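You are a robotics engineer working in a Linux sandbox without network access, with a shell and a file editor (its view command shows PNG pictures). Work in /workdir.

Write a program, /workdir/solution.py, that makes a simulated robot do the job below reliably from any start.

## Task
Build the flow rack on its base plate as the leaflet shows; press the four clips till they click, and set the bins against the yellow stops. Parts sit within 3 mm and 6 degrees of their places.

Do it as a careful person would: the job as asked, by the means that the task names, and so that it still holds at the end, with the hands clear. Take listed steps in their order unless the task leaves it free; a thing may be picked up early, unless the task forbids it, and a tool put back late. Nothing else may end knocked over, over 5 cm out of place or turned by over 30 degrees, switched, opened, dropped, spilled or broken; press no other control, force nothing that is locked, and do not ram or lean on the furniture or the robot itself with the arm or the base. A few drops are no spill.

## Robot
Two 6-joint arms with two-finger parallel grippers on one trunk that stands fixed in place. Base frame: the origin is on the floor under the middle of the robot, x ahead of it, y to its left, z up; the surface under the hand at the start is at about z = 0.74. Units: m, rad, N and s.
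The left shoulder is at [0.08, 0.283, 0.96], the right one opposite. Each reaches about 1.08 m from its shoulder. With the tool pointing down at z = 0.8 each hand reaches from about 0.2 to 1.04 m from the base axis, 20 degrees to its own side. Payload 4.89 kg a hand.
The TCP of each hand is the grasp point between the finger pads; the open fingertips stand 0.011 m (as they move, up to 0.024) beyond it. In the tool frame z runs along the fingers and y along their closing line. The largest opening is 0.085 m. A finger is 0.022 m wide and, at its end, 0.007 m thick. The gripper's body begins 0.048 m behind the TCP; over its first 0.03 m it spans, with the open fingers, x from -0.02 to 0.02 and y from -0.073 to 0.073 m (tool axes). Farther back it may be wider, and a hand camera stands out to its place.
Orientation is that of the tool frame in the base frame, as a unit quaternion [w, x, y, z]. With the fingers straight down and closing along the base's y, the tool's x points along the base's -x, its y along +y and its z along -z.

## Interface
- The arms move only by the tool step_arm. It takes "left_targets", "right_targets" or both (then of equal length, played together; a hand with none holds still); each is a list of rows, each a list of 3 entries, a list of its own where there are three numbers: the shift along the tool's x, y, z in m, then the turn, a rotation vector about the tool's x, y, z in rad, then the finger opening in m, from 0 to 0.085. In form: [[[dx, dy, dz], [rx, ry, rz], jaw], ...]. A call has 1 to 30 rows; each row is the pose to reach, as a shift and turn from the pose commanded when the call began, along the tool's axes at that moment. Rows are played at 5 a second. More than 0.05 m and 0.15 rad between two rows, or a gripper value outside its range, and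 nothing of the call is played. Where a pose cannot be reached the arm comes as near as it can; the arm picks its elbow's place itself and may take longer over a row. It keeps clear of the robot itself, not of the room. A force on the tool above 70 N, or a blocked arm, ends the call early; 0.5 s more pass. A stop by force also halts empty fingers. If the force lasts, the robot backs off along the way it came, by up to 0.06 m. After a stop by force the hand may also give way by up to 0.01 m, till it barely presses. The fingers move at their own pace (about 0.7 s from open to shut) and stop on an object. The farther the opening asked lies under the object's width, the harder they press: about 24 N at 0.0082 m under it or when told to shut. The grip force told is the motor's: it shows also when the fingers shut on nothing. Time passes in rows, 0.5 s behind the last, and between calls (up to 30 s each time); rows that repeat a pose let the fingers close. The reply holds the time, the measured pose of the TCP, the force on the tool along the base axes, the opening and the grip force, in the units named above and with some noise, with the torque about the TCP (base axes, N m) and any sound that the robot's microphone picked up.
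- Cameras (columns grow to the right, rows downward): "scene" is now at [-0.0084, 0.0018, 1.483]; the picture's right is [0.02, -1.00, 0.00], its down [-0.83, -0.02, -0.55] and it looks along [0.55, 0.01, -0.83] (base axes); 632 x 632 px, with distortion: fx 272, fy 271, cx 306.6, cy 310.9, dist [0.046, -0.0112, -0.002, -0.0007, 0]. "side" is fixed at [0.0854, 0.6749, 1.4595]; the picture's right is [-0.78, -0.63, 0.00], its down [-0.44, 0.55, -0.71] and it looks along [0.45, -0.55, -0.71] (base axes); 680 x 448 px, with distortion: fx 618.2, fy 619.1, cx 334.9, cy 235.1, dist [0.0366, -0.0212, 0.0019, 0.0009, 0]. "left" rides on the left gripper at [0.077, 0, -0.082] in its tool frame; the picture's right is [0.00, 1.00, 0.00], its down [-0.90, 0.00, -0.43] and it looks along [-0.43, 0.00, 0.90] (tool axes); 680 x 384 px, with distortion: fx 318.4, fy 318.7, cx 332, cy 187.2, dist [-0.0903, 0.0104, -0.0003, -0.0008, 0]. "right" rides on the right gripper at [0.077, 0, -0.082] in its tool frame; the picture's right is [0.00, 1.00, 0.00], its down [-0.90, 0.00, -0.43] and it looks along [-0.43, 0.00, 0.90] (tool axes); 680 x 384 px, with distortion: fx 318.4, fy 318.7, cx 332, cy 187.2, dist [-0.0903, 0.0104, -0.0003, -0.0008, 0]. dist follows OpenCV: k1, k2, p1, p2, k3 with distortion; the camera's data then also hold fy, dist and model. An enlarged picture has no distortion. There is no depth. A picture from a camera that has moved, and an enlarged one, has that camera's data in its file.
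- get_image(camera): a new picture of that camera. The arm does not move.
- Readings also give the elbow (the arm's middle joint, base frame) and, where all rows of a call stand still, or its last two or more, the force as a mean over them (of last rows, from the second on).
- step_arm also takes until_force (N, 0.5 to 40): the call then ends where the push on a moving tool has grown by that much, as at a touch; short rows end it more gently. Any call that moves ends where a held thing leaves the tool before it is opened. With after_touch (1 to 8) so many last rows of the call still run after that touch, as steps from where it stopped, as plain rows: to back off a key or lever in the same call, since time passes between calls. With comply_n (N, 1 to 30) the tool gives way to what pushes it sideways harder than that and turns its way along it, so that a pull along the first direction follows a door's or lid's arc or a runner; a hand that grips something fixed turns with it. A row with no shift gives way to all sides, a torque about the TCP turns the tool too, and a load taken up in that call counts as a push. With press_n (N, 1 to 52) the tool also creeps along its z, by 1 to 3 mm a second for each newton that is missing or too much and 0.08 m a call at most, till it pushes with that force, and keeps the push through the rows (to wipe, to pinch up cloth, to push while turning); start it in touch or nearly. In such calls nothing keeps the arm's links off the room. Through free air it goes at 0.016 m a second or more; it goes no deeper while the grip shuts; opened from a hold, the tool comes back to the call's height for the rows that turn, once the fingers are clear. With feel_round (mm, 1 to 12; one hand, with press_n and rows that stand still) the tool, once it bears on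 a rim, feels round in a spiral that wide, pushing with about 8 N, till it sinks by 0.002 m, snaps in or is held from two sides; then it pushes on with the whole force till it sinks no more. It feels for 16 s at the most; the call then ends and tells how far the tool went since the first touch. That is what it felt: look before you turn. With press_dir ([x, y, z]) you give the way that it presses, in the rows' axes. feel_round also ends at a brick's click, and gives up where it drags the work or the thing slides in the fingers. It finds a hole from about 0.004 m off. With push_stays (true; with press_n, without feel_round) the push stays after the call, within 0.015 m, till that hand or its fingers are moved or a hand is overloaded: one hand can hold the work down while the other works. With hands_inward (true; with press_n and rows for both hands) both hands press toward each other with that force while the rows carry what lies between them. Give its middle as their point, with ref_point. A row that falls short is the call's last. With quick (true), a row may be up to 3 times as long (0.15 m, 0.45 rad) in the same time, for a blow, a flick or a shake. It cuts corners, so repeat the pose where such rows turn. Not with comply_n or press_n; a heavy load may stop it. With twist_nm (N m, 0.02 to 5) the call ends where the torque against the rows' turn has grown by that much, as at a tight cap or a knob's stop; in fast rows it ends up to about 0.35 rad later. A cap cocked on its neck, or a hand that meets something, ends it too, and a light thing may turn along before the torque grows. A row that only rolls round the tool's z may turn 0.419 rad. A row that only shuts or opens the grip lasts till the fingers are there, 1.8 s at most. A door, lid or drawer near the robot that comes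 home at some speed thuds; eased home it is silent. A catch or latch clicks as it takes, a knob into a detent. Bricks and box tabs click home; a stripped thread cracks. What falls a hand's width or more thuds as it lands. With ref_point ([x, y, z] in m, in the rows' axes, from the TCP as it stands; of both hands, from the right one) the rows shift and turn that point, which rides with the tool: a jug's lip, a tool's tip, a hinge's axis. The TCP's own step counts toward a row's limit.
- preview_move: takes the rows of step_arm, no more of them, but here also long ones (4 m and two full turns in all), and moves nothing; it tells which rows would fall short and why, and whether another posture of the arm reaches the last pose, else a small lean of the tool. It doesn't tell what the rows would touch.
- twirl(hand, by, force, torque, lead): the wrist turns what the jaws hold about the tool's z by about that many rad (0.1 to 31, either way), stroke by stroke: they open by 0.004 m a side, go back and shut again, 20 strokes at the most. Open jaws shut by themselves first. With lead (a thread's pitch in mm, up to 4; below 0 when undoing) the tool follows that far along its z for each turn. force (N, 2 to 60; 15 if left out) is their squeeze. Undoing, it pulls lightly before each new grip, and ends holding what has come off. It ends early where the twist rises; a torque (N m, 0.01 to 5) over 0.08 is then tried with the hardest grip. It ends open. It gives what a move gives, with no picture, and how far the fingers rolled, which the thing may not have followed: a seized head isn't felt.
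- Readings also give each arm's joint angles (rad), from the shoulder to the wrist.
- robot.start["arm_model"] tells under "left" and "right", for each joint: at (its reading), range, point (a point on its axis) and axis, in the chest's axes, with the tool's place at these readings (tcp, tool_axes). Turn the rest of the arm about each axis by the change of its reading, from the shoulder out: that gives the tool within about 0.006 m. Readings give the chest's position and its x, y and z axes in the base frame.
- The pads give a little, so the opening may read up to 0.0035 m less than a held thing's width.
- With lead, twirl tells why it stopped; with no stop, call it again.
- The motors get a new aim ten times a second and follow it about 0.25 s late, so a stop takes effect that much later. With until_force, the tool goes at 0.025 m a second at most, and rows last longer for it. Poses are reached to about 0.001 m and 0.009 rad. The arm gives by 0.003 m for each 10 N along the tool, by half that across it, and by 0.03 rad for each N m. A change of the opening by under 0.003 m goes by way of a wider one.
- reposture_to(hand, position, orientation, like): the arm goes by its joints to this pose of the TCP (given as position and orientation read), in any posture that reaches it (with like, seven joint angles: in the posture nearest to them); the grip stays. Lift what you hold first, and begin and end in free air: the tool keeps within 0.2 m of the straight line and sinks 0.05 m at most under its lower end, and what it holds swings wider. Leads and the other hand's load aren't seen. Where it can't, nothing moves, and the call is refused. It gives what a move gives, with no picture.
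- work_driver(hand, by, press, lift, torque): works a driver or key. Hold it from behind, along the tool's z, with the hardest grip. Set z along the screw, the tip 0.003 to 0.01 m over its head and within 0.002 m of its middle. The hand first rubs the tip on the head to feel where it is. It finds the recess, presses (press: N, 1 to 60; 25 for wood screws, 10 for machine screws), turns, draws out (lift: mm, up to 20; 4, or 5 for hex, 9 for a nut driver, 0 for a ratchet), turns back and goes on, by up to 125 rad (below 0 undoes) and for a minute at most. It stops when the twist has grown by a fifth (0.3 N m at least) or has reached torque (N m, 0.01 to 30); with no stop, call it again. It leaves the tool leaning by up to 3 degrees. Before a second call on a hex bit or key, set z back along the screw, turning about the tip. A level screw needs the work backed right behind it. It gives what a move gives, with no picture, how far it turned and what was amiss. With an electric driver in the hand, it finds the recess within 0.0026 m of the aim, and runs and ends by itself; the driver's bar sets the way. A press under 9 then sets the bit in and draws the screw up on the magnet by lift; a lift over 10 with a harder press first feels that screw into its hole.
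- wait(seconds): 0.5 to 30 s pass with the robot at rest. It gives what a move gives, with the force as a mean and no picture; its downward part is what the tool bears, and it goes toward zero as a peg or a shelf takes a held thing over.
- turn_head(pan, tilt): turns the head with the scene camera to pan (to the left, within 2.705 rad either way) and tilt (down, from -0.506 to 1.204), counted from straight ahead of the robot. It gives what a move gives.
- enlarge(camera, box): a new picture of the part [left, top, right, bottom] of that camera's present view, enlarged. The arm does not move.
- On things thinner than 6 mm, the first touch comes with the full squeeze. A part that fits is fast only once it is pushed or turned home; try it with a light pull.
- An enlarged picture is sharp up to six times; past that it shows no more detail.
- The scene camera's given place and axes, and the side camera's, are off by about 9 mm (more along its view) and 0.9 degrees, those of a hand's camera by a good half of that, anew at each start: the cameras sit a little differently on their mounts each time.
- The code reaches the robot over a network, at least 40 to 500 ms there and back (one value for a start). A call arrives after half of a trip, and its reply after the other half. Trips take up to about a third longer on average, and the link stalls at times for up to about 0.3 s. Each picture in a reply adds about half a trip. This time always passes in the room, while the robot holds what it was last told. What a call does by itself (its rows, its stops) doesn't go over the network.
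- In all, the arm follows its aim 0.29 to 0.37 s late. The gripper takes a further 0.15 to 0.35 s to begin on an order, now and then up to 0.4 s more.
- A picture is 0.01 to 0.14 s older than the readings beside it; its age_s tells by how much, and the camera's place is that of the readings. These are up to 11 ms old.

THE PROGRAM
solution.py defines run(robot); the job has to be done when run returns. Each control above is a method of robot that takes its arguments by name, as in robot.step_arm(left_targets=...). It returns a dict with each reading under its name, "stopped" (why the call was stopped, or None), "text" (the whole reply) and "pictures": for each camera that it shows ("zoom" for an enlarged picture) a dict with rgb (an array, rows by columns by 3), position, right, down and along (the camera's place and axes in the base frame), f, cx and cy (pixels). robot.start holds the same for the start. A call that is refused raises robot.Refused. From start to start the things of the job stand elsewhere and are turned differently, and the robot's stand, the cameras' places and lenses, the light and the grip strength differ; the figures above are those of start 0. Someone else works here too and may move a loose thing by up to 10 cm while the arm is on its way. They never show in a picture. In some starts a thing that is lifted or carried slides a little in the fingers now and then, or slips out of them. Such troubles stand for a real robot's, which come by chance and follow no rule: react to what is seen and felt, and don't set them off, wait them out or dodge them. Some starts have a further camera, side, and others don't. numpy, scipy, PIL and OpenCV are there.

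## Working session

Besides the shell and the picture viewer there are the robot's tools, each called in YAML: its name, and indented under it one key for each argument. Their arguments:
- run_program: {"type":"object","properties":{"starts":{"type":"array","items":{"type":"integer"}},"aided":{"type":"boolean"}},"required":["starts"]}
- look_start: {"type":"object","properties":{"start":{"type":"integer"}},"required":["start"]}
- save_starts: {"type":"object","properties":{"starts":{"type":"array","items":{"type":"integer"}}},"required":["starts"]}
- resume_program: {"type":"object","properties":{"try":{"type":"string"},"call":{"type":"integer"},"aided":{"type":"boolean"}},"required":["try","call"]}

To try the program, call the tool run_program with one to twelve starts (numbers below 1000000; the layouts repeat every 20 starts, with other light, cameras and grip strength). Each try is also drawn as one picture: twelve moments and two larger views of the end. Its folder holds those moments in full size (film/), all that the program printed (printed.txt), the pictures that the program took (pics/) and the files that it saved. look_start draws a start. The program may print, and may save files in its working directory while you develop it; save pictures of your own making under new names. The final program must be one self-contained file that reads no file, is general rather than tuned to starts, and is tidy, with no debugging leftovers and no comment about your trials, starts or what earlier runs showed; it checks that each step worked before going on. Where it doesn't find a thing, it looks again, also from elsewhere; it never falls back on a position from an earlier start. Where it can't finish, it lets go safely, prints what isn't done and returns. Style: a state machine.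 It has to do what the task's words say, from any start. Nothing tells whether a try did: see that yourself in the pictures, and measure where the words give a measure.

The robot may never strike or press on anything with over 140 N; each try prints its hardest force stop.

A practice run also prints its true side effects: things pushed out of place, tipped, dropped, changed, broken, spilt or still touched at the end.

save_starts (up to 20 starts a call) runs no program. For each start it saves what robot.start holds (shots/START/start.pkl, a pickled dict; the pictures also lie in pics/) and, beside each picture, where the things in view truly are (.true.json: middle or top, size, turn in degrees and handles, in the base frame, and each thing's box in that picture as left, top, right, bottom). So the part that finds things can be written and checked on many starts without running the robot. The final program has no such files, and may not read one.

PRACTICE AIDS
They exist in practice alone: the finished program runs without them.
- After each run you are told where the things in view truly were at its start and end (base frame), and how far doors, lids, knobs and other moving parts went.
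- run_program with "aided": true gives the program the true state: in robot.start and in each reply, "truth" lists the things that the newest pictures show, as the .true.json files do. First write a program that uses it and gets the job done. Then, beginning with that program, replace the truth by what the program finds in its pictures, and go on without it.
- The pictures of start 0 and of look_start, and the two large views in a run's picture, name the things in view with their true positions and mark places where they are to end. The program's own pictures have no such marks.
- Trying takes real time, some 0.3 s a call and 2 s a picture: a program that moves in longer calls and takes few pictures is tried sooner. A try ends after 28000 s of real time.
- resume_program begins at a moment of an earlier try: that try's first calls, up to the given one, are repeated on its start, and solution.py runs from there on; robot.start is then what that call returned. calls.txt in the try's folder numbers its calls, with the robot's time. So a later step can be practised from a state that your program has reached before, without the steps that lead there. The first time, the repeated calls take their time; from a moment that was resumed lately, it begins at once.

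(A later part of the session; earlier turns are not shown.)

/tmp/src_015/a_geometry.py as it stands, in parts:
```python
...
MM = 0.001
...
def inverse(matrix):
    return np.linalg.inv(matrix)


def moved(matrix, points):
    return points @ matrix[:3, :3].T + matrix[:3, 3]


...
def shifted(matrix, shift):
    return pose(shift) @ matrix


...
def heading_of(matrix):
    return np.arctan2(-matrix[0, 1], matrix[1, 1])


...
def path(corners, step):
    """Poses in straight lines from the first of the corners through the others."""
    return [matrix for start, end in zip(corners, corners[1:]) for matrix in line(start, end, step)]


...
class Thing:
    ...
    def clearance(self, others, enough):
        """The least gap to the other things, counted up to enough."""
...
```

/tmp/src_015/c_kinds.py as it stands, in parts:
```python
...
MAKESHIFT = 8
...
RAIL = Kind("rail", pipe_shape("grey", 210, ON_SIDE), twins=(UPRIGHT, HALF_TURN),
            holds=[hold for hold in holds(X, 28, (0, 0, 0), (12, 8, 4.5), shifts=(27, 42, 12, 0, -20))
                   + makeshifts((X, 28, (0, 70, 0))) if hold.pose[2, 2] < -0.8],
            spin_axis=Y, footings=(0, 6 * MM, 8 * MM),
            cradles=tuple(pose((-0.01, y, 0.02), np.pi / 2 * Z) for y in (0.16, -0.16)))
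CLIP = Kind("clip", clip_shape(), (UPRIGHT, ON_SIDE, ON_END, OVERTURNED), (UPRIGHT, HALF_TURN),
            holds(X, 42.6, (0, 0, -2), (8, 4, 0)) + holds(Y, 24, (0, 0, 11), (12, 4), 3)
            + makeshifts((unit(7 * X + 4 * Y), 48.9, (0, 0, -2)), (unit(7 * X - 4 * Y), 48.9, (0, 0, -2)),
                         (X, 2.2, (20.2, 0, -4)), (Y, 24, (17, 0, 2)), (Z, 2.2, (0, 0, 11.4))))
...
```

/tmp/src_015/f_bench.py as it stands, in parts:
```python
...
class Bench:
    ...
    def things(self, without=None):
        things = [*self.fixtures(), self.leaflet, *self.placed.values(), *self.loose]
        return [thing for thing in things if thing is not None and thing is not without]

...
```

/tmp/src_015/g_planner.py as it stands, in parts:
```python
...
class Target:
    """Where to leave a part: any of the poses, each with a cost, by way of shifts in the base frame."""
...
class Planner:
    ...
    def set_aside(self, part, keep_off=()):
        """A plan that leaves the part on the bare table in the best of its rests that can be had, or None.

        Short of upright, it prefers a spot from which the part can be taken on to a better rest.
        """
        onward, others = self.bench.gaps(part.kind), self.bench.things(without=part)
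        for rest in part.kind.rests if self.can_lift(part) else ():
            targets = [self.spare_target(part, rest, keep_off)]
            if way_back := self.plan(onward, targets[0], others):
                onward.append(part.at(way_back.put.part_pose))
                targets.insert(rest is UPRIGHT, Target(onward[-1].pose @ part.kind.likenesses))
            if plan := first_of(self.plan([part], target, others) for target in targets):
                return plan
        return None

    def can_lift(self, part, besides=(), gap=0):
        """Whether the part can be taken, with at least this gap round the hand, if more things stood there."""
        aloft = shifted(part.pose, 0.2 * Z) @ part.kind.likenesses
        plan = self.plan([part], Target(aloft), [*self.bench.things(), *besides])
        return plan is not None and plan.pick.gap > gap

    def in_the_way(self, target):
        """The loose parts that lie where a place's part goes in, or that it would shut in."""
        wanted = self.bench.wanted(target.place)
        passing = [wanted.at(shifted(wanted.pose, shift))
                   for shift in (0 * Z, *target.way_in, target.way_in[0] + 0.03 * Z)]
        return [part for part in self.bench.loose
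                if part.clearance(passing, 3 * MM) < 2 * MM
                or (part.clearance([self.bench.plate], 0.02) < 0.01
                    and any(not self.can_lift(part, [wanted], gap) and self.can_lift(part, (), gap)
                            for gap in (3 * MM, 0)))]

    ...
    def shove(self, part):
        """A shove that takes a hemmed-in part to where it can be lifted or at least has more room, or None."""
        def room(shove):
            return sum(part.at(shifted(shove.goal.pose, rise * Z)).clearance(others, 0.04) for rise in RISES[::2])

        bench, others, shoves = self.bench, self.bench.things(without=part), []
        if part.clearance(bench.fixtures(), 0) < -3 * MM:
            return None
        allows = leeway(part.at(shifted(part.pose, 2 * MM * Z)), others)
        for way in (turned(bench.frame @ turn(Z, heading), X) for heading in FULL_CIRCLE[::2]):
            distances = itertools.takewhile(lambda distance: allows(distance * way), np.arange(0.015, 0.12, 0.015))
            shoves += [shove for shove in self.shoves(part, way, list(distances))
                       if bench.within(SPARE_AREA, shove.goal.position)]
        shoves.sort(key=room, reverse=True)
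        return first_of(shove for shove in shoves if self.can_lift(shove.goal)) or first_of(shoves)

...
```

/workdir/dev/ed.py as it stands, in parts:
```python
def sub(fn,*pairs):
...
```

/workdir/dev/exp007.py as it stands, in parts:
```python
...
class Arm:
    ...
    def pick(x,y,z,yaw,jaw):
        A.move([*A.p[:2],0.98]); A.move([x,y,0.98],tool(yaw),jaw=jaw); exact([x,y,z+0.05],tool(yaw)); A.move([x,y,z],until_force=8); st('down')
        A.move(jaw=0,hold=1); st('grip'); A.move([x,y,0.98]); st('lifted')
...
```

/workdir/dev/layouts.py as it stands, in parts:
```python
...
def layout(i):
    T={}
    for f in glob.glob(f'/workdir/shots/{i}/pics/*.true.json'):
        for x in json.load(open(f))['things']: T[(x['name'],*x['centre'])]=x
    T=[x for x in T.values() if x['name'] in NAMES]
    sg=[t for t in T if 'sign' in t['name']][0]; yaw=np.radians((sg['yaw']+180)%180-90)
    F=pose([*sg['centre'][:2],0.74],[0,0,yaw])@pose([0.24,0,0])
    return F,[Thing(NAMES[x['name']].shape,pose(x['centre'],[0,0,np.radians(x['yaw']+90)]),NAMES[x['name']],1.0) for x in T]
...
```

```bash
cd /workdir; cat src/f_bench.py; cat src/c_kinds.py
```

```text
# --------------------------------------------------------------------------------------- the bench

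SURE, DOUBTFUL = 0.45, 0.3
KIT_AREA = np.array([(-0.33, -0.37), (0.24, 0.34)])
SPARE_AREA = np.array([(-0.29, -0.28), (0.14, 0.28)])
TOLERANCE = (2.5 * MM, 5 * DEG)
ANYHOW = (0.02, 0.02, 0.02, 0.3, 0.3, 0.3)


def grid(area, spacing):
    return [(x, y) for x in np.arange(*area[:, 0], spacing) for y in np.arange(*area[:, 1], spacing)]


def spot_plate(view, height):
    """The likeliest places of the base plate in a wide view."""
    guesses = [Thing(PLATE.shape, pose((x, y, height)), PLATE)
               for x, y in grid(np.array([(0.35, -0.65), (1.0, 0.7)]), 0.1)]
    return distinct([find for guess in guesses for find, _ in search_patch([view], guess, 0.07)], 3)


def fit_plate(view, plate, headings, reach=0.04):
    """The plate as one view shows it, sought near a guess, turned by any of the headings."""
    guesses = [slide_model(view, plate, heading + np.arange(-8, 9, 2) * DEG, reach) for heading in headings]
    return best_fit(guesses, [view], (0.02, 0.02, 0.01, 0, 0, 0.1), reaches=(9, 6, 4, 2.5, 1.5))


def calibrated(plate, sightings, reaches):
    """Corrects the mounts of the hand cameras so that all views agree on the plate, and returns it.

    Each sighting is an arm, a view from its camera and the plate's pose as that view alone has it.
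    """
    arms = list(dict.fromkeys(arm for arm, _, _ in sightings))
    unknowns = np.concatenate([np.zeros(4)] + [[*arm.mount[:3, 3], *rotvec_of(arm.mount)] for arm in arms])

    def applied(values):
        for arm, mount in zip(arms, values[4:].reshape(-1, 2, 3)):
            arm.mount = pose(*mount)
        for arm, view, _ in sightings:
            view.pose = view.told_pose @ arm.mount
        return nudged(plate.pose, np.array([*values[:3], 0, 0, values[3]]))

    def misfits(values, matches):
        frame = applied(values)
        return np.concatenate([edge_misfit(view, frame, points, targets, normals) * weights
                               for view, points, targets, normals, weights in matches] + [10 * values])

    poses = [seen for _, _, seen in sightings]
    for reach in reaches:
        matches = []
        for (_, view, _), seen in zip(sightings, poses):
            chosen, scale = seen_edges(view, plate.at(seen), ()), MM * view.scale(plate.position)
            if len(chosen) > 30:
                targets, normals, strength = view.edge_matches(plate.at(seen), chosen, max(reach * scale, 1.5))
                matches.append((view, plate.shape.edges[0][chosen], targets, normals, strength / scale))
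        unknowns = least_squares(misfits, unknowns, args=(matches,), loss="soft_l1", f_scale=0.1,
                                 x_scale=1e-3, max_nfev=30).x
        poses = [applied(unknowns)] * len(sightings)
    return rated(plate.at(poses[0]), [view for _, view, _ in sightings])


def right_way_up(part, views):
    """The part; a sign is turned so that its top is the half that bears the white letters."""
    def whiteness(sign):
        letters = moved(sign.pose, np.array([(0, y, z) for y in range(-22, 23) for z in (4, 8, 12)]) * MM)
        return sum(sampled(view.rgb, view.project(letters)[None])[..., 0].mean() for view in views)

    if part.kind is not SIGN:
        return part
    return max(part, replace(part, pose=part.pose @ OVERTURNED), key=whiteness)


class Bench:
    """What is known to stand on the bench."""

    def __init__(self, plate):
        self.plate = plate
        self.leaflet = None
        self.loose = []
        self.placed = {}
        self.searched = []

    @property
    def frame(self):
        return self.plate.pose

    @property
    def level(self):
        return self.frame[2, 3]

    def fixtures(self):
        return [self.plate, *(Thing(shape, self.frame) for shape in STANDS)]

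    def things(self, without=None):
        things = [*self.fixtures(), self.leaflet, *self.placed.values(), *self.loose]
        return [thing for thing in things if thing is not None and thing is not without]

    def lacking(self):
        """How many parts of each kind are unaccounted for."""
        return KIT - Counter(part.kind for part in [*self.loose, *self.placed.values()])

    def wanted(self, place):
        """The part as it should sit at a place; one that rides on another part follows that one."""
        frame = self.frame
        if place.carrier in self.placed:
            frame = self.placed[place.carrier].pose @ inverse(place.carrier.pose)
        return Thing(place.kind.shape, frame @ place.pose, place.kind)

    def gaps(self, kind):
        """The parts of this kind as they should sit at the places that are still empty."""
        return [self.wanted(place) for place in PLACES if place.kind is kind and place not in self.placed]

    def find_leaflet(self, view, frame):
        """Looks for the leaflet's stand behind the plate, which the view has at frame."""
        guess = Thing(LEAFLET.shape, frame @ pose((0.26, 0, -LEAFLET.shape.low[2])), LEAFLET)
        found = best_fit([slide_model(view, guess, np.arange(-30, 31, 2) * DEG, 0.1)], [view],
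                         (0.03, 0.03, 0, 0, 0, 0.1), reaches=(15, 10, 6, 4))
        if self.leaflet is None or found.score > self.leaflet.score:
            self.leaflet = Thing(found.shape, self.frame @ inverse(frame) @ found.pose, LEAFLET, found.score)

    def candidates(self, kind, views):
        """Things in the views that look like an upright part of this kind."""
        height = self.level + np.mean(kind.footings)
        guesses = [Thing(kind.shape, self.frame @ pose((x, y, 0)), kind).standing_on(height)
                   for x, y in grid(KIT_AREA + 0.02, PATCH)]
        rough = [find for guess in guesses for find, _ in search_patch(views, guess) if self.has_room(find, 10 * MM)]
        for find, footing in itertools.product(distinct(rough, 6 + 4 * self.lacking()[kind]), kind.footings):
            found = best_fit(self.both_ways(find.standing_on(self.level + footing)), views, ON_LEVEL, self.things())
            if not footing or found.clearance(self.things(), 0.01) < 2 * MM:
                yield found

    def find_kit(self, views):
        """Looks in the views for the parts as they are laid out, all upright."""
        finds = [find for kind in self.lacking() for find in self.candidates(kind, views)]
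        for find in sorted(finds, key=lambda thing: -thing.score):
            if (find.score > SURE and self.lacking()[find.kind] and self.has_room(find, 2.5 * MM)
                    and coverage(find, views, self.things()) > 0.5):
                self.loose.append(find)

    def strange_spots(self, kind, views, count):
        """The points, near the table or on the rack, where the views hint most at a stray part."""
        points = moved(self.frame, np.array([(x, y, z) for x, y in grid(KIT_AREA, 0.012)
                                             for z in np.arange(0.015, 0.16, 0.02)
                                             if z < 0.06 or max(abs(x), abs(y)) < 0.13]))
        total, seen = np.zeros((2, len(points)))
        for view in views:
            shown = view.shows(points, self.things())
            columns, rows = view.project(points[shown]).astype(int).T
            total[shown] += strangeness(view, self.things(), kind)[rows, columns]
            seen += shown
        scores = total / (seen + 0.7) * ramp(length(points - self.plate.position), 0.5, 0.2)
        for spot in self.searched:
            scores[length(points - spot) < 0.03] *= 0.6
        for _ in range(count):
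            spot = points[scores.argmax()]
            scores[length((points - spot) * (1, 1, 0.7)) < 0.04] = 0
            self.searched.append(spot)
            yield spot

    def lying_at(self, kind, spot, views):
        """The best match in the views for a part near the spot, however it is tilted; or None."""
        others, views = self.things(), [view for view in views if view.shows(spot[None])[0]]
        guesses = [Thing(kind.shape, shifted(attitude, spot), kind) for attitude in kind.attitudes]
        rough = {find: view for guess in guesses
                 for find, view in search_patch(views, guess, 0.015 + 0.5 * kind.shape.radius)}
        finds = []
        for find in distinct(rough, 20):
            find, ray = fit(find, [rough[find]], ANYHOW, others, (4, 2.5)), unit(find.position - rough[find].eye)
            find = best_of(rated(find.at(shifted(find.pose, depth * ray)), views, others, 4 * MM)
                           for depth in np.arange(-0.04, 0.041, 0.01))
            finds.append(rated(fit(find, views, ANYHOW, others, (5, 4, 2.5)), views, others))
        finds = [find for find in finds if self.has_room(find, 12 * MM)]
        return best_fit(distinct(finds, 6), views, ANYHOW, others, reaches=(2.5, 1.5, 1)) if finds else None

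    def suspects(self, kind, views):
        """What may be a stray part of this kind in the views: upright finds, then any others."""
        def likely(finds, least):
            return distinct([find for find in finds if find and find.score > least
                             and any(own_evidence(find, view, self.things()) > DOUBTFUL for view in views)], 3)

        yield from likely(self.candidates(kind, views), SURE)
        spots = [*self.strange_spots(kind, views, 4 + len(views) // 2), *(part.position for part in self.gaps(kind))]
        yield from likely([self.lying_at(kind, spot, views) for spot in spots], DOUBTFUL)

    def identified(self, guess, views):
        """The part that lies near the guess, if two or more close views agree on it; or None."""
        others = self.things()
        guesses = [fit(way, views, ON_LEVEL, others, (6, 4, 2.5)) for way in self.both_ways(guess)]
        guesses += filter(None, [self.lying_at(guess.kind, guess.position, views)])
        part = best_fit(guesses, views, ANYHOW, others, reaches=(2.5, 1.5, 1))
        shown = [own_evidence(part, view, others) for view in views if rated(part, [view], others).score > DOUBTFUL]
        if len(shown) > 1 and min(part.score, np.mean(shown)) > SURE and self.has_room(part, 12 * MM):
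            return right_way_up(self.settled(part, views), views)
        return None

    def settled(self, part, views):
        """The part laid square on the table or the plate, if it is seen to lie nearly so."""
        for rest, twin, footing in itertools.product(part.kind.rests, part.kind.likenesses, (0, 8 * MM)):
            slope = rotvec_of(turn_onto(turned(part.pose @ twin @ rest.T, Z), Z))
            square = part.at(nudged(part.pose, np.append(0 * Z, slope))).standing_on(self.level + footing)
            if np.less(deviation(part, square.pose), (2.5 * MM, 6 * DEG)).all():
                square = best_fit([square], views, ON_LEVEL, self.things(), reaches=(1.5, 1))
                return square if square.score > 0.93 * part.score else part
        return part

    def hidden(self, points, eye):
        """The share of the points that the things hide from the eye."""
        return np.any([thing.hides(points, eye, 0) for thing in self.things()], 0).mean()

    @staticmethod
    def both_ways(part):
        """The part as it is and, unless that makes no difference, turned end for end."""
        return [part] if len(part.kind.twins) > 1 else [part, part.at(part.pose @ HALF_TURN)]

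    def within(self, area, points):
        x_y = moved(inverse(self.frame), points)[..., :2]
        return ((x_y > area[0]) & (x_y < area[1])).all()

    def has_room(self, find, overlap):
        """Whether a part could be where it was found, given everything else."""
        known = [*self.loose, *self.placed.values()]
        return (self.within(KIT_AREA, find.position) and find.bottom > self.level - overlap
                and all(length(find.position - part.position) > 12 * MM for part in known)
                and find.clearance(self.things(), 0) > -overlap)

    def check_loose(self, views):
        """Follows the loose parts that the views show, and forgets those that are gone."""
        for part in list(self.loose):
            others = self.things(without=part)
            if coverage(part, views, others) > 0.65 and rated(part, views, others).score < 0.7 * part.score:
                self.loose.remove(part)
                found = best_fit([part], views, ON_LEVEL, others)
                if found.score > (DOUBTFUL if apart(found.pose, part.pose)[0] < 2 * MM else 0.8 * part.score):
                    self.loose.append(found)

    def measured(self, place, views):
        """The part at a place as the views show it."""
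        wanted, others = self.wanted(place), self.things(without=self.placed.get(place))
        play = np.array(place.play) * (np.array(place.play) > (5 * MM,) * 3 + (10 * DEG,) * 3)
        guesses = [wanted.at(nudged(wanted.pose, share * play, wanted.pose))
                   for share in ((0, -0.3, 0.3, -0.6, 0.6) if play.any() else (0,))]
        return best_fit(guesses, views, place.play, others, reaches=(2.5, 1.5, 1), axes=wanted.pose)

    def in_place(self, place, part):
        return part.score > DOUBTFUL and np.less(deviation(part, self.frame @ place.pose), TOLERANCE).all()

    def is_fast(self, place):
        """Whether a placed part is snapped on, or lies under a later one."""
        later = [self.wanted(other) for other in PLACES[PLACES.index(place) + 1:] if other in self.placed]
        return place.kind is CLIP or any(part.clearance([self.wanted(place)], 2 * MM) < MM for part in later)

    def seems_off(self, place, views):
        """Whether the views show that a placed part may have left its place."""
        part = self.placed[place]
        return (coverage(part, views, self.things(without=part)) > 0.5
                and not self.in_place(place, self.measured(place, views)))


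# ------------------------------------------------------------------------- the parts and the leaflet

UPRIGHT, HALF_TURN = np.eye(4), turn(Z, np.pi)
OVERTURNED, ON_SIDE, ON_END = turn(X, np.pi), turn(X, np.pi / 2), turn(Y, np.pi / 2)
FULL_CIRCLE = np.arange(0, 360, 15) * DEG
MAKESHIFT = 8


@dataclass(frozen=True, eq=False)
class Hold:
    """A way to hold a part: the tool's pose in the part's frame and the width between the fingers.

    One that costs MAKESHIFT or more serves only to shift or turn the part on the table.
    """
    pose: np.ndarray
    width: float
    cost: float = 0.0


def holds(axis, width, spot, depths, cost=0.0, shifts=(0,)):
    """The holds that close along an axis of the part and come at a spot from all round (in mm).

    The fingertips reach one of the depths beyond the spot. A shift sets the hand along the part toward
    its camera's side, so that the camera sees the end of a long part. Later depths and shifts cost more.
    """
    found, lengthwise = [], np.cross(axis, Z)
    for (deep, depth), (far, shift) in itertools.product(enumerate(depths), enumerate(shifts)):
        for closing, lean in itertools.product((axis, -axis), FULL_CIRCLE):
            along = turned(turn(axis, lean), -Z if lengthwise.any() else X)
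            to_camera = np.cross(closing, along)
            tips = np.add(spot, depth * along + shift * np.sign(to_camera @ lengthwise) * lengthwise) * MM
            tool = pose(tips - fingertip(width * MM) * along)
            tool[:3, :3] = np.column_stack([to_camera, closing, along])
            found.append(Hold(tool, width * MM, cost + 1.5 * deep + far))
    return found


def makeshifts(*pinches):
    """Makeshift holds, from the axis, the width and the spot of each pinch."""
    return [hold for pinch in pinches for hold in holds(*pinch, (5,), MAKESHIFT)]


def nips(axis, width, spot, cost):
    """The holds that take the sign with the fingertips' very edges where it lies flat."""
    found = []
    for hold in holds(axis, width, spot, (0,), cost):
        across, _, along = hold.pose[0, :3]
        if abs(along) > 0.6:
            shift = np.sign(along) * (0.8 - 11 * abs(across)) * MM * X
            found.append(replace(hold, pose=shifted(hold.pose, shift)))
    return found


@dataclass(frozen=True, eq=False)
class Kind:
    """A kind of thing.

    Rests are the ways it can lie, the best first. Twins are the turns that leave it looking the same,
    besides any turn about its spin axis. Footings are the heights above the table where it may be laid
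    out, and cradles the poses in the rack's frame where it can be left safely.
    """
    name: str
    shape: Shape
    rests: tuple = (UPRIGHT,)
    twins: tuple = (UPRIGHT,)
    holds: list = ()
    spin_axis: np.ndarray = None
    footings: tuple = (0.0,)
    cradles: tuple = ()

    @cached_property
    def likenesses(self):
        if self.spin_axis is None:
            return np.array(self.twins)
        return np.array([turn(self.spin_axis, angle) @ twin for twin in self.twins for angle in FULL_CIRCLE])

    @cached_property
    def attitudes(self):
        """The rests and, some 15 degrees apart, all other ways it can be tilted."""
        attitudes = list(self.rests)
        for up in all_round(600):
            if (np.array(attitudes)[:, 2, :3] @ self.likenesses[:, :3, :3] @ up).max() < np.cos(15 * DEG):
                attitudes.append(turn_onto(up, Z))
        return attitudes


def post_kind(name, colour, size):
    return Kind(name, pipe_shape(colour, size), (UPRIGHT, ON_END), (UPRIGHT, OVERTURNED),
                holds(Y, 28, (0, 0, size / 2 - 20), (14, 6))
                + makeshifts((Y, 28, (0, 0, 0)), (Y, 28, (0, 0, size / 2 - 6))), spin_axis=Z)


def bin_kind(colour):
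    return Kind(f"{colour} bin", bin_shape(colour), (UPRIGHT, ON_END, ON_SIDE, ON_SIDE.T, ON_END.T, OVERTURNED),
                holds=holds(Y, 48, (4, 0, 6), (12, 4)) + holds(X, 2.5, (38.75, 0, 10), (8,), 5)
                + makeshifts(*((axis, width, (8, y, z)) for y in (-22.75, 22.75)
                               for axis, width, z in ((Y, 2.5, 10), (Z, 42, 0)))))


LONG_POST = post_kind("cream post", "grey", 95)
SHORT_POST = post_kind("blue post", "blue", 70)
SADDLE = Kind("saddle", saddle_shape(), (UPRIGHT, turn(Y, 83 * DEG), ON_SIDE, OVERTURNED), (UPRIGHT, HALF_TURN),
              holds(X, 42.6, (0, 0, 6), (14, 6)) + holds(X, 35.6, (0, 0, 16), (6,), 2)
              + holds(Y, 36, (0, 0, -8), (7, 1), 2)
              + makeshifts((unit(X + Y), 36, (0, 0, -14)), (unit(X - Y), 36, (0, 0, -14)),
                           (X, 3.5, (16, 0, 15)), (Z, 44, (14, 0, 0)), (Y, 26, (16, 0, 12))))
RAIL = Kind("rail", pipe_shape("grey", 210, ON_SIDE), twins=(UPRIGHT, HALF_TURN),
            holds=[hold for hold in holds(X, 28, (0, 0, 0), (12, 8, 4.5), shifts=(27, 42, 12, 0, -20))
                   + makeshifts((X, 28, (0, 70, 0))) if hold.pose[2, 2] < -0.8],
            spin_axis=Y, footings=(0, 6 * MM, 8 * MM),
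            cradles=tuple(pose((-0.01, y, 0.02), np.pi / 2 * Z) for y in (0.16, -0.16)))
CLIP = Kind("clip", clip_shape(), (UPRIGHT, ON_SIDE, ON_END, OVERTURNED), (UPRIGHT, HALF_TURN),
            holds(X, 42.6, (0, 0, -2), (8, 4, 0)) + holds(Y, 24, (0, 0, 11), (12, 4), 3)
            + makeshifts((unit(7 * X + 4 * Y), 48.9, (0, 0, -2)), (unit(7 * X - 4 * Y), 48.9, (0, 0, -2)),
                         (X, 2.2, (20.2, 0, -4)), (Y, 24, (17, 0, 2)), (Z, 2.2, (0, 0, 11.4))))
TRACK = Kind("track", track_shape(), (UPRIGHT, turn(X, 67 * DEG), turn(X, -67 * DEG), OVERTURNED),
             holds=holds(Y, 56, (0, 0, 7), (14, 6, 1), shifts=(18, 32, 0))
             + makeshifts((X, 4, (-48.6, 0, -15)), (X, 4, (-93, 0, 14)), (Y, 56, (65, 0, 7)), (Y, 56, (-65, 0, 7)),
                          (Y, 3, (0, 26.5, 10)), (Y, 3, (0, -26.5, 10))))
RED_BIN, YELLOW_BIN = bin_kind("red"), bin_kind("yellow")
SIGN = Kind("sign", centred([("green", box((0, 3), (0, 70), (0, 46)))]), (ON_END,), (UPRIGHT, HALF_TURN),
            holds(Y, 70, (0, 0, 8), (8, 2)) + nips(Y, 70, (0, 0, 8), 4) + nips(Z, 46, (0, 0, 0), MAKESHIFT),
            footings=(3 * MM,))
PLATE = Kind("base plate", plate_shape())
STANDS = stand_shapes()
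LEAFLET = Kind("leaflet", centred([("grey", prism([(0, 0), (145, 268), (146, 0)], 211))], 12 * MM))


@dataclass(frozen=True, eq=False)
class Place:
    """Where a part belongs, in the rack's frame, and how it gets there.

    The way in is a list of shifts from the place in the part's axes, the last one just clear of it.
    The part is pushed home with push (N). Play tells how far it can be off once it is in.
    """
    kind: Kind
    where: str
    pose: np.ndarray
    way_in: np.ndarray
    push: float
    play: tuple
    carrier: "Place" = None

    def __str__(self):
        return f"{self.kind.name} ({self.where})"


def leaflet_places():
    """The places of all parts, in the leaflet's order."""
    def place(kind, where, frame, position, way_in, push, play, carrier=None):
        return Place(kind, where, frame @ pose(np.array(position) * MM), np.array(way_in) * MM, push,
                     tuple(np.array(play) * ((MM,) * 3 + (DEG,) * 3)), carrier)

    ends = (("back", 65, 95), ("front", -65, 70))
    sides = (("left", 1), ("right", -1))
    corners = [(f"{end} {side}", x, 85 * way, size) for end, x, size in ends for side, way in sides]
    slope = pose(108.5 * MM * Z, -np.arctan2(25, 130) * Y)
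    posts = [place(LONG_POST if x > 0 else SHORT_POST, where, UPRIGHT, (x, y, 8 + size / 2),
                   [(0, 0, 29)], 12, (2, 2, 0, 0, 0, 0)) for where, x, y, size in corners]
    saddles = [place(SADDLE, where, UPRIGHT, (x, y, size + 10), [(0, 0, 24)], 12, (2, 2, 0, 0, 0, 90))
               for where, x, y, size in corners]
    rails = [place(RAIL, end, UPRIGHT, (x, 0, size + 26), [(0, 0, 24)], 8, (1, 20, 0, 0, 0, 0))
             for end, x, size in ends]
    clips = [place(CLIP, where, UPRIGHT, (x, y, size + 30.7), [(0, 0, 20)], 14, (2, 10, 0, 0, 0, 5))
             for where, x, y, size in corners]
    tracks = [place(TRACK, side, slope, (0, 36.3 * way, 14), [(0, 0, 23)], 6, (2, 20, 0, 0, 0, 5))
              for side, way in sides]
    bins = [place(kind, track.where, track.pose, (-52, 0, 24), [(4, 0, 18)], 4, (20, 3, 0, 0, 0, 3), track)
            for kind, track in ((YELLOW_BIN, tracks[1]), (RED_BIN, tracks[0]))]
    sign = place(SIGN, "front slot", UPRIGHT, (-106, 0, 31), [(-20, 0, 35), (0, 0, 17)], 11,
                 (2, 10, 0, 0, 0, 3))
    return posts + saddles + rails + clips + tracks + bins + [sign]


PLACES = leaflet_places()
KIT = Counter(place.kind for place in PLACES)
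```

```bash
cd /workdir; cat dev/fake.py; cat build.sh; cat src/z_dev.py; ls
```

```text
"""dry run of the state machine against a kinematic stand-in with blank pictures; vision is stubbed"""
from layouts import *
import lib,sys
i=int(sys.argv[1])
class Fake:
    class Refused(Exception): pass
    def __init__(s): s.start=pickle.load(open(f'../shots/{i}/start.pkl','rb')); s.r=dict(s.start); s.rows=0
    def step_arm(s,**kw):
        side='left' if 'left_targets' in kw else 'right'; rows=kw[side+'_targets']; assert 1<=len(rows)<=30; s.rows+=len(rows)
        T=pose(s.r[side+'_position'],Rotation.from_quat(np.roll(s.r[side+'_orientation'],-1)).as_rotvec()); P=[np.eye(4)]+[pose(r[0],r[1]) for r in rows]
        for a,b in zip(P,P[1:]): assert np.less(apart(a,b),(0.05,0.15)).all(),apart(a,b)
        T=T@P[-1]; s.r=dict(s.r); s.r[side+'_position']=T[:3,3]; s.r[side+'_orientation']=np.roll(Rotation.from_matrix(T[:3,:3]).as_quat(),1)
        s.r[side+'_grip_width']=job.plan.hold.width if job.plan and abs(rows[-1][2]-job.plan.hold.width+SQUEEZE)<1e-6 else rows[-1][2]; s.r['stopped']=None; s.r['text']=''; s.r['heard']='snap'; return s.r
    def preview_move(s,**kw): assert len(list(kw.values())[0])<=30; return {'text':''}
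r=Fake(); job=Job(r); F,th=layout(i); b=job.bench=Bench(Thing(PLATE.shape,F,PLATE)); b.loose=th
b.leaflet=Thing(LEAFLET.shape,F@pose((.26,0,.134)),LEAFLET); job.planner=Planner(b,job.arms); job.surveys[None]=1
Arm.view=lambda s,p:type('V',(),{'eye':s.pose[:3,3]}); lib.best_fit=lambda g,*a,**k:replace(g[0],score=.9); lib.coverage=lambda *a:0
for p in PLACES[10:13]: b.placed[p]=b.wanted(p).at(shifted(b.wanted(p).pose,-Z))
job.examine=lambda g,v=():(print(i,'aside',g.kind.name,'for',job.place),b.loose.append(g))
st=State.CHOOSE;t0=time.time()
while st not in (State.END,State.SHOVE): st=getattr(job,st.name.lower())()
print(st.name,job.place,job.plan.part.kind.name,len(b.placed),r.rows/5,time.time()-t0)
#!/bin/bash
# ./build.sh dev [drop share] -> with recorder ; ./build.sh -> clean
cd /workdir
if [ "$1" = dev ]; then cat src/[a-z]_*.py | sed "s/^_DROPS = .*/_DROPS = ${2:-0.0}/" > solution.py; else cat src/[a-y]_*.py > solution.py; fi
python3 -c "import ast,sys; ast.parse(open('/workdir/solution.py').read())" && wc -l solution.py


# ------------------------------------------------------------------ DEV ONLY (never in the final file)
import pickle as _pickle, time as _time, traceback as _traceback, copy as _copy

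def _pack(reply):
    out = {k: v for k, v in reply.items() if k != 'pictures'}
    out['pictures'] = {c: {**p, 'rgb': cv2.imencode('.png', p['rgb'], [cv2.IMWRITE_PNG_COMPRESSION, 1])[1]} for c, p in (reply.get('pictures') or {}).items()}
    return out

class _Recorder:
    def __init__(self, robot):
        self._r = robot; self.start = robot.start; self.Refused = robot.Refused
        self.n = 0; self.t = 0.0; self.last = robot.start
        self._f = open('rec.pkl', 'wb'); _pickle.dump(('start', {}, _pack(robot.start)), self._f)
    def __getattr__(self, name):
        def call(**kw):
            self.n += 1
            try:
                reply = getattr(self._r, name)(**kw)
            except self.Refused as e:
                _pickle.dump((name, kw, str(e)), self._f); raise
            self.t = reply.get('t', self.t); self.last = reply
            _pickle.dump((name, kw, _pack(reply)), self._f); self._f.flush()
            return reply
        return call

def _mm(v): return np.round(np.asarray(v) * 1000, 1).tolist()
def _dp(a, b):
    s = inverse(a) @ b
    return f"{_mm(s[:3, 3])} {np.degrees(rotvec_of(s)).round(1).tolist()}"

def _instrument(job, log):
    rob = job.robot
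    th = lambda t: t and (t.kind.name, t.pose.copy(), t.score)
    states = []
    def snap():
        b, p = job.bench, job.plan
        return dict(n=rob.n, side=job.arm.side, tool=job.arm.pose, load=th(job.load), place=job.place and PLACES.index(job.place),
          loose=b and [th(t) for t in b.loose], placed=b and {PLACES.index(q): th(t) for q, t in b.placed.items()}, leaflet=b and th(b.leaflet),
          plan=isinstance(p, Plan) and dict(part=th(p.part), hold=p.hold.pose, width=p.hold.width, pick=p.pick.tool, put=p.put.tool, put_part=p.put.part_pose, to_place=bool(p.target.place)))
    job._states = states
    def wrap(name):
        fn = getattr(job, name)
        def state():
            c0, n0, t0, place, load0, part0 = _time.process_time(), rob.n, rob.t, job.place, job.load, job.plan and job.plan.part
            nxt = None; before = snap()
            try:
                nxt = fn(); return nxt
            except Exception as e:
                nxt = f"!!{type(e).__name__}: {str(e)[:160]}"; raise
            finally:
                states.append((name, before, snap()))
                x = ''; b = job.bench; p = job.plan
                try:
                    if name in ('find_plate', 'calibrate') and b:
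                        x = f"plate {_mm(b.frame[:3, 3])} {np.degrees(heading_of(b.frame)):.2f} s{b.plate.score:.2f} " + ' '.join(_dp(np.eye(4), a.mount) for a in job.arms)
                    if name in ('survey', 'search'):
                        x = f"lack {[(k.name, n) for k, n in b.lacking().items()]} " + (' '.join(f"{t.kind.name[:3]}{t.score:.2f}" for t in b.loose) if name == 'survey' else '')
                    if name == 'choose' and nxt is State.APPROACH:
                        tl = lambda s: int(round(np.degrees(np.arccos(-s.tool[2, 2].clip(-1, 1)))))
                        x = f"{p.arm.side} {p.part.kind.name} at {_mm(p.part.position)} -> {p.target.place or _mm(p.put.part_pose[:3, 3])} h{p.hold.cost} w{p.hold.width * 1000:.0f} tilt {tl(p.pick)}/{tl(p.put)} gap {(p.pick.jaw - p.hold.width) * 500:.1f}/{(p.put.jaw - p.hold.width) * 500:.1f}"
                    if name == 'choose' and nxt is State.SHOVE: x = f"{p.arm.side} {p.part.kind.name} at {_mm(p.part.position)} -> {_mm(p.goal.position)}"
                    if name == 'approach': x = f"s{part0.score:.2f}->{p.part.score:.2f} {_mm(p.part.position - part0.position)}"
                    if name == 'grasp': x = f"w{job.arm.width * 1000:.1f}"
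                    if name == 'align' and job.load: x = f"inhand {'SLID ' if job.load is not load0 else ''}{_mm((inverse(job.arm.pose) @ _LAST[0].pose - load0.pose)[:3, 3])} {np.degrees(rotvec_of(inverse(job.arm.pose) @ _LAST[0].pose @ inverse(load0.pose))).round(1).tolist()} s{_LAST[0].score:.2f}"
                    if name == 'seat' and job.load: x = f"off {_dp(p.put.part_pose, job.arm.pose @ job.load.pose)} F{job.arm.reading('ft_force').round(1).tolist()} click {job.arm.clicked}"
                    if name == 'verify' and place.kind is not CLIP: x = f"s{_LAST[0].score:.2f} {_dp(b.frame @ place.pose, _LAST[0].pose)}"
                    if name == 'inspect': x = ' '.join(f"{t.kind.name[:3]}{t.score:.2f}/{deviation(t, b.frame @ q.pose)[0] * 1000:.1f}" for q, t in b.placed.items())
                except Exception as e:
                    x = f'log error {e!r}'
                log(f"#{n0:<4}{t0:6.0f}+{rob.t - t0:<3.0f} c{_time.process_time() - c0:<4.1f} {name:9}{str(place) + ' ' if name == 'choose' else ''}{'' if isinstance(nxt, State) and nxt.value == State[name.upper()].value + 1 else '>' + getattr(nxt, 'name', str(nxt)) + ' '}{x}")
        setattr(job, name, state)
    plain = job.examine
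    def examine(guess, views=()):
        n, n0 = len(job.bench.loose), rob.n; plain(guess, views); t = job.bench.loose[-1] if len(job.bench.loose) > n else _LAST[0]
        log(f"#{n0:<4}  examine {guess.kind.name} s{guess.score:.2f} {'OK' if len(job.bench.loose) > n else 'no'} s{t.score:.2f} {_mm(t.position)} up {turned(inverse(t.pose), Z).round(2).tolist()}")
    job.examine = examine
    for s in State:
        if s is not State.END: wrap(s.name.lower())

_LAST = [None]
_best_fit = best_fit
def best_fit(*a, **k):
    _LAST[0] = _best_fit(*a, **k); return _LAST[0]

_DROPS = 0.0

def _add_drops(job, log):
    rng = np.random.default_rng(int(job.robot.start['pictures']['scene']['rgb'].sum()))
    chosen = {p for p in PLACES if rng.random() < _DROPS or p.kind is SIGN}
    plain, withdraw = job.carry, job.withdraw
    def carry():
        if job.plan.target.place not in chosen or job.plan.pick.way_in: return plain()
        chosen.discard(job.place); arm = job.arm
        route = job.way_to(job.put_tool(job.plan.target.way_in[0] + HOVER), arm)
        if not route: return plain()
        k = int(rng.integers(5, 19)); tools = (route + [route[-1]] * 25)[:k + 3]
        rows = arm.rows(tools)
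        for row in rows[arm.side + '_targets'][k:]: row[2] = min(arm.width + 5 * MM, OPEN)
        arm.reply = job.robot.step_arm(**rows); arm.aim = arm.pose; arm.jaw = rows[arm.side + '_targets'][-1][2]
        arm.follow([arm.aim]); arm.set_jaw(max(job.plan.hold.width - SQUEEZE, 0))
        raise Halted(f'DROP {job.place} row {k}/{len(route)} at {_mm(moved(inverse(job.bench.frame), arm.pose[:3, 3]))}')
    def skip():
        if job.bench and job.place and PLACES.index(job.place) >= 10 and job.place.kind is not TRACK:
            log(f'GAVE UP {job.place}'); job.let_go()
            w = job.bench.wanted(job.place); job.bench.placed[job.place] = w.at(shifted(w.pose, 5 * Y)); return State.CHOOSE
        return withdraw()
    job.carry, job.withdraw = carry, skip

def run(robot):
    job = Job(_Recorder(robot)); f = open('log.txt', 'w')
    if _DROPS: _add_drops(job, lambda s: print(s, file=f, flush=True))
    _instrument(job, lambda s: print(s, file=f, flush=True))
    try:
        job.run()
    except Exception:
        _traceback.print_exc(file=f); f.flush(); print(_traceback.format_exc()[-700:])
    _pickle.dump(job._states, open('states.pkl', 'wb'))
    if job.bench: np.save('frame.npy', job.bench.frame)
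build.sh
dev
pics
runs
shots
solution.py
src
start0
```

```bash
cd /workdir/dev && cat > /tmp/e1.py <<'EOF'
import sys; sys.path.insert(0,'/workdir/dev')
from ed import sub
sub('g_planner.py',
('    def can_lift(self','    def in_the_way(self'),
'''    def ease(self, part, besides=()):
        """How well the part could be taken if more things stood there: 0 (not at all) to 3 (properly, with room)."""
        aloft = shifted(part.pose, 0.2 * Z) @ part.kind.likenesses
        plan = self.plan([part], Target(aloft), [*self.bench.things(), *besides])
        return 1 + int(plan.hold.cost < MAKESHIFT) + int(plan.pick.gap > 3 * MM) if plan else 0

''',
'''                or (part.clearance([self.bench.plate], 0.02) < 0.01
                    and any(not self.can_lift(part, [wanted], gap) and self.can_lift(part, (), gap)
                            for gap in (3 * MM, 0)))]''',
'''                or (part.clearance([self.bench.plate], 0.02) < 0.01 and self.ease(part, [wanted]) < self.ease(part))]''',
'if self.can_lift(part) else ()','if self.ease(part) else ()',
'self.can_lift(shove.goal)','self.ease(shove.goal)')
EOF
cat ed.py; python3 /tmp/e1.py; grep -n "can_lift\|def ease" -A1 ../src/*.py | head -20; sed -n '/def ease/,/def shoves/p' ../src/g_planner.py; cat lib.py layouts.py
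```

```text
def sub(fn,*pairs):
    fn='/workdir/src/'+fn; s=open(fn).read()
    for a,b in zip(pairs[::2],pairs[1::2]):
        if isinstance(a,tuple):
            i=s.index(a[0]); j=s.index(a[1],i) if a[1] else len(s); s=s[:i]+b+s[j:]
        else:
            assert s.count(a)==1,(a,s.count(a)); s=s.replace(a,b)
    open(fn,'w').write(s)
../src/g_planner.py:228:    def ease(self, part, besides=()):
../src/g_planner.py-229-        """How well the part could be taken if more things stood there: 0 (not at all) to 3 (properly, with room)."""
    def ease(self, part, besides=()):
        """How well the part could be taken if more things stood there: 0 (not at all) to 3 (properly, with room)."""
        aloft = shifted(part.pose, 0.2 * Z) @ part.kind.likenesses
        plan = self.plan([part], Target(aloft), [*self.bench.things(), *besides])
        return 1 + int(plan.hold.cost < MAKESHIFT) + int(plan.pick.gap > 3 * MM) if plan else 0

    def in_the_way(self, target):
        """The loose parts that lie where a place's part goes in, or that it would shut in."""
        wanted = self.bench.wanted(target.place)
        passing = [wanted.at(shifted(wanted.pose, shift))
                   for shift in (0 * Z, *target.way_in, target.way_in[0] + 0.03 * Z)]
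        return [part for part in self.bench.loose
                if part.clearance(passing, 3 * MM) < 2 * MM
                or (part.clearance([self.bench.plate], 0.02) < 0.01 and self.ease(part, [wanted]) < self.ease(part))]

    def shoves(self, part, way, distances):
import glob,pickle,time
for _f in sorted(glob.glob('/workdir/src/[a-y]_*.py')): exec(compile(open(_f).read(),_f,'exec'))
from sheet import sheet
np.set_printoptions(precision=4,suppress=True,linewidth=200)
def T_(tp):
    T=np.eye(4); T[:3,3]=tp[0]; T[:3,:3]=tp[1]; return T
def given(c):
    T=np.eye(4); T[:3,:3]=Rotation.from_matrix(np.array([c[k] for k in ('right','down','along')]).T).as_matrix(); T[:3,3]=c['position']; return T
def draw(view,things,k=1,blockers=(),label=True):
    im=cv2.resize(np.clip(view.rgb,0,255).astype(np.uint8),None,fx=k,fy=k,interpolation=cv2.INTER_CUBIC)
    for t in things:
        e=seen_edges(view,t,[b for b in blockers if b is not t])
        for u in (view.project(moved(t.pose,t.shape.edges[0][e]))+0.5)*k-0.5: cv2.circle(im,(int(round(u[0])),int(round(u[1]))),0 if k<2 else 1,(255,0,255),-1)
        if t.kind is not None and label and len(e):
            u=view.project(t.position)*k; cv2.putText(im,f'{t.kind.name} {t.score:.2f}',(int(u[0])-20,int(u[1])),0,0.4,(255,255,0),1)
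    return im
NAMES={'long cream post':LONG_POST,'short blue post':SHORT_POST,'black pipe saddle':SADDLE,'grey pipe rail':RAIL,'white glide track':TRACK,'small red bin':RED_BIN,'small yellow bin':YELLOW_BIN,'green sign':SIGN,'steel pipe clip':CLIP}
def err(t,T):
    c=[x for x in T if NAMES.get(x['name']) is t.kind]
    if not c: return None
    x=min(c,key=lambda x:length(x['centre']-t.position)); d=(t.position-x['centre'])*1000
    per=360 if len(t.kind.twins)==1 else 180
    a=(np.degrees(np.arctan2(-t.pose[0,1],t.pose[1,1]))-x['yaw']-90+per/2)%per-per/2
    return np.r_[d,0 if 'post' in t.kind.name else a].round(1)
from lib import *
import json
def layout(i):
    T={}
    for f in glob.glob(f'/workdir/shots/{i}/pics/*.true.json'):
        for x in json.load(open(f))['things']: T[(x['name'],*x['centre'])]=x
    T=[x for x in T.values() if x['name'] in NAMES]
    sg=[t for t in T if 'sign' in t['name']][0]; yaw=np.radians((sg['yaw']+180)%180-90)
    F=pose([*sg['centre'][:2],0.74],[0,0,yaw])@pose([0.24,0,0])
    return F,[Thing(NAMES[x['name']].shape,pose(x['centre'],[0,0,np.radians(x['yaw']+90)]),NAMES[x['name']],1.0) for x in T]
if __name__=='__main__':
    ims=[]
    col={LONG_POST:(240,230,180),SHORT_POST:(20,20,255),SADDLE:(0,0,0),RAIL:(120,120,120),CLIP:(255,0,255),TRACK:(255,255,255),RED_BIN:(255,0,0),YELLOW_BIN:(255,220,0),SIGN:(0,255,0),PLATE:(190,190,190)}
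    for i in range(20):
        F,th=layout(i); im=np.full((330,380,3),(70,140,190),np.uint8)
        px=lambda p:np.c_[190-p[:,1]*500,140-p[:,0]*500].round().astype(np.int32)
        for t in [Thing(PLATE.shape,F,PLATE)]+th:
            for c,k in t.shape.solids: cv2.fillConvexPoly(im,cv2.convexHull(px(moved(inverse(F)@t.pose,k))),(0,0,0) if c=='black' and t.kind is PLATE else (255,200,0) if c=='yellow' else col[t.kind])
        b=moved(inverse(F),np.array([[.06,.42,0],[.06,-.42,0]]))
        cv2.putText(im,f'{i} L{b[0,:2].round(2)} R{b[1,:2].round(2)}',(5,15),0,0.5,(255,255,255),1); ims.append(im)
    sheet(ims,5,'/tmp/a.png')
```

```bash
cd /workdir/dev && python3 - <<'EOF'
from ed import sub
sub('g_planner.py','''"""How well the part could be taken if more things stood there: 0 (not at all) to 3 (properly, with room)."""''',
'''"""How well the part could be taken if more things stood there, from 0 (not at all) to 4."""''',
'1 + int(plan.hold.cost < MAKESHIFT) + int(plan.pick.gap > 3 * MM) if plan else 0','1 + 2 * (plan.hold.cost < MAKESHIFT) + (plan.pick.gap > 3 * MM) if plan else 0')
EOF
export OMP_NUM_THREADS=1; time (for i in 11 12 13 14 8 0; do echo $i; done | xargs -P2 -I{} sh -c 'python3 fake.py {} 2>&1 | tail -4 | sed "s/^/[{}] /"')
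```

```text
[11] END None sign 19 445.6 9.349798440933228
[12] END None sign 19 403.0 13.63093638420105
[13] END None sign 19 460.2 13.809115171432495
[14] END None sign 19 447.0 9.65828537940979
[0] 0 aside rail for saddle (back left)
[0] 0 aside clip for clip (front right)
[0] END None sign 19 460.2 13.53931450843811
[8] SHOVE rail (back) rail 11 217.0 38.54070162773132
real	1m3.997s
user	1m41.348s
sys	0m0.737s
```

```bash
cd /workdir/dev && export OMP_NUM_THREADS=1; python3 - <<'EOF'
from layouts import *
for i in range(20):
    F,th=layout(i)
    print(i,[(t.kind.name[:4],(moved(inverse(F),t.position)*1000).round().astype(int).tolist(),int(np.degrees(heading_of(inverse(F)@t.pose))%180)) for t in th if t.kind in (RAIL,CLIP)], len(th))
EOF
python3 layouts.py
```

```text
0 [('rail', [14, 64, 22], 35), ('rail', [-10, -160, 20], 90), ('clip', [-145, 63, 13], 3)] 16
1 [('rail', [10, 10, 22], 110), ('rail', [-9, -160, 20], 90), ('clip', [-215, 86, 13], 179)] 16
2 [('rail', [-10, 159, 20], 90), ('rail', [10, -66, 22], 152), ('clip', [-207, 46, 13], 90)] 16
3 [('rail', [25, -6, 22], 3), ('rail', [-9, -160, 20], 90), ('clip', [-191, -108, 13], 11)] 16
4 [('rail', [-9, 160, 20], 90), ('rail', [-9, -160, 20], 90), ('clip', [-162, 23, 13], 7)] 16
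5 [('rail', [-18, 83, 22], 34), ('rail', [-10, -160, 20], 90), ('clip', [-181, 32, 13], 12)] 16
6 [('rail', [-9, 160, 20], 90), ('rail', [-17, -21, 22], 173), ('clip', [-187, 29, 13], 117)] 16
7 [('rail', [22, 58, 22], 1), ('rail', [-10, -161, 20], 90), ('clip', [-191, 86, 13], 164)] 16
8 [('rail', [-27, -128, 14], 90), ('rail', [-10, -161, 20], 90), ('clip', [-148, 30, 13], 168)] 16
9 [('rail', [-11, 160, 20], 90), ('rail', [-15, -79, 22], 172), ('clip', [-159, 43, 13], 171)] 16
10 [('rail', [-14, 123, 14], 90), ('rail', [-9, -160, 20], 90), ('clip', [-203, 35, 13], 104)] 16
11 [('rail', [27, -34, 22], 88), ('rail', [-10, -161, 20], 90), ('clip', [-152, 25, 13], 174)] 16
12 [('rail', [-10, 160, 20], 90), ('rail', [-15, -56, 22], 29), ('clip', [-140, 98, 13], 104)] 16
13 [('rail', [-10, 159, 20], 90), ('rail', [43, -44, 22], 149), ('clip', [-166, 93, 13], 33)] 16
14 [('rail', [-10, 161, 20], 90), ('rail', [21, -29, 22], 145), ('clip', [-162, -77, 13], 162)] 16
15 [('rail', [-10, 161, 20], 90), ('rail', [1, 21, 22], 18), ('clip', [-169, 41, 13], 18)] 16
16 [('rail', [-11, 160, 20], 90), ('rail', [-10, -161, 20], 90), ('clip', [-146, 26, 13], 3)] 16
17 [('rail', [-10, 160, 20], 90), ('rail', [0, -39, 22], 15), ('clip', [-142, 36, 13], 114)] 16
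18 [('rail', [-3, -24, 22], 178), ('rail', [-10, -160, 20], 90), ('clip', [-195, -75, 13], 7)] 16
19 [('rail', [-10, 161, 20], 90), ('rail', [2, -1, 22], 55), ('clip', [-169, 22, 13], 165)] 16
```

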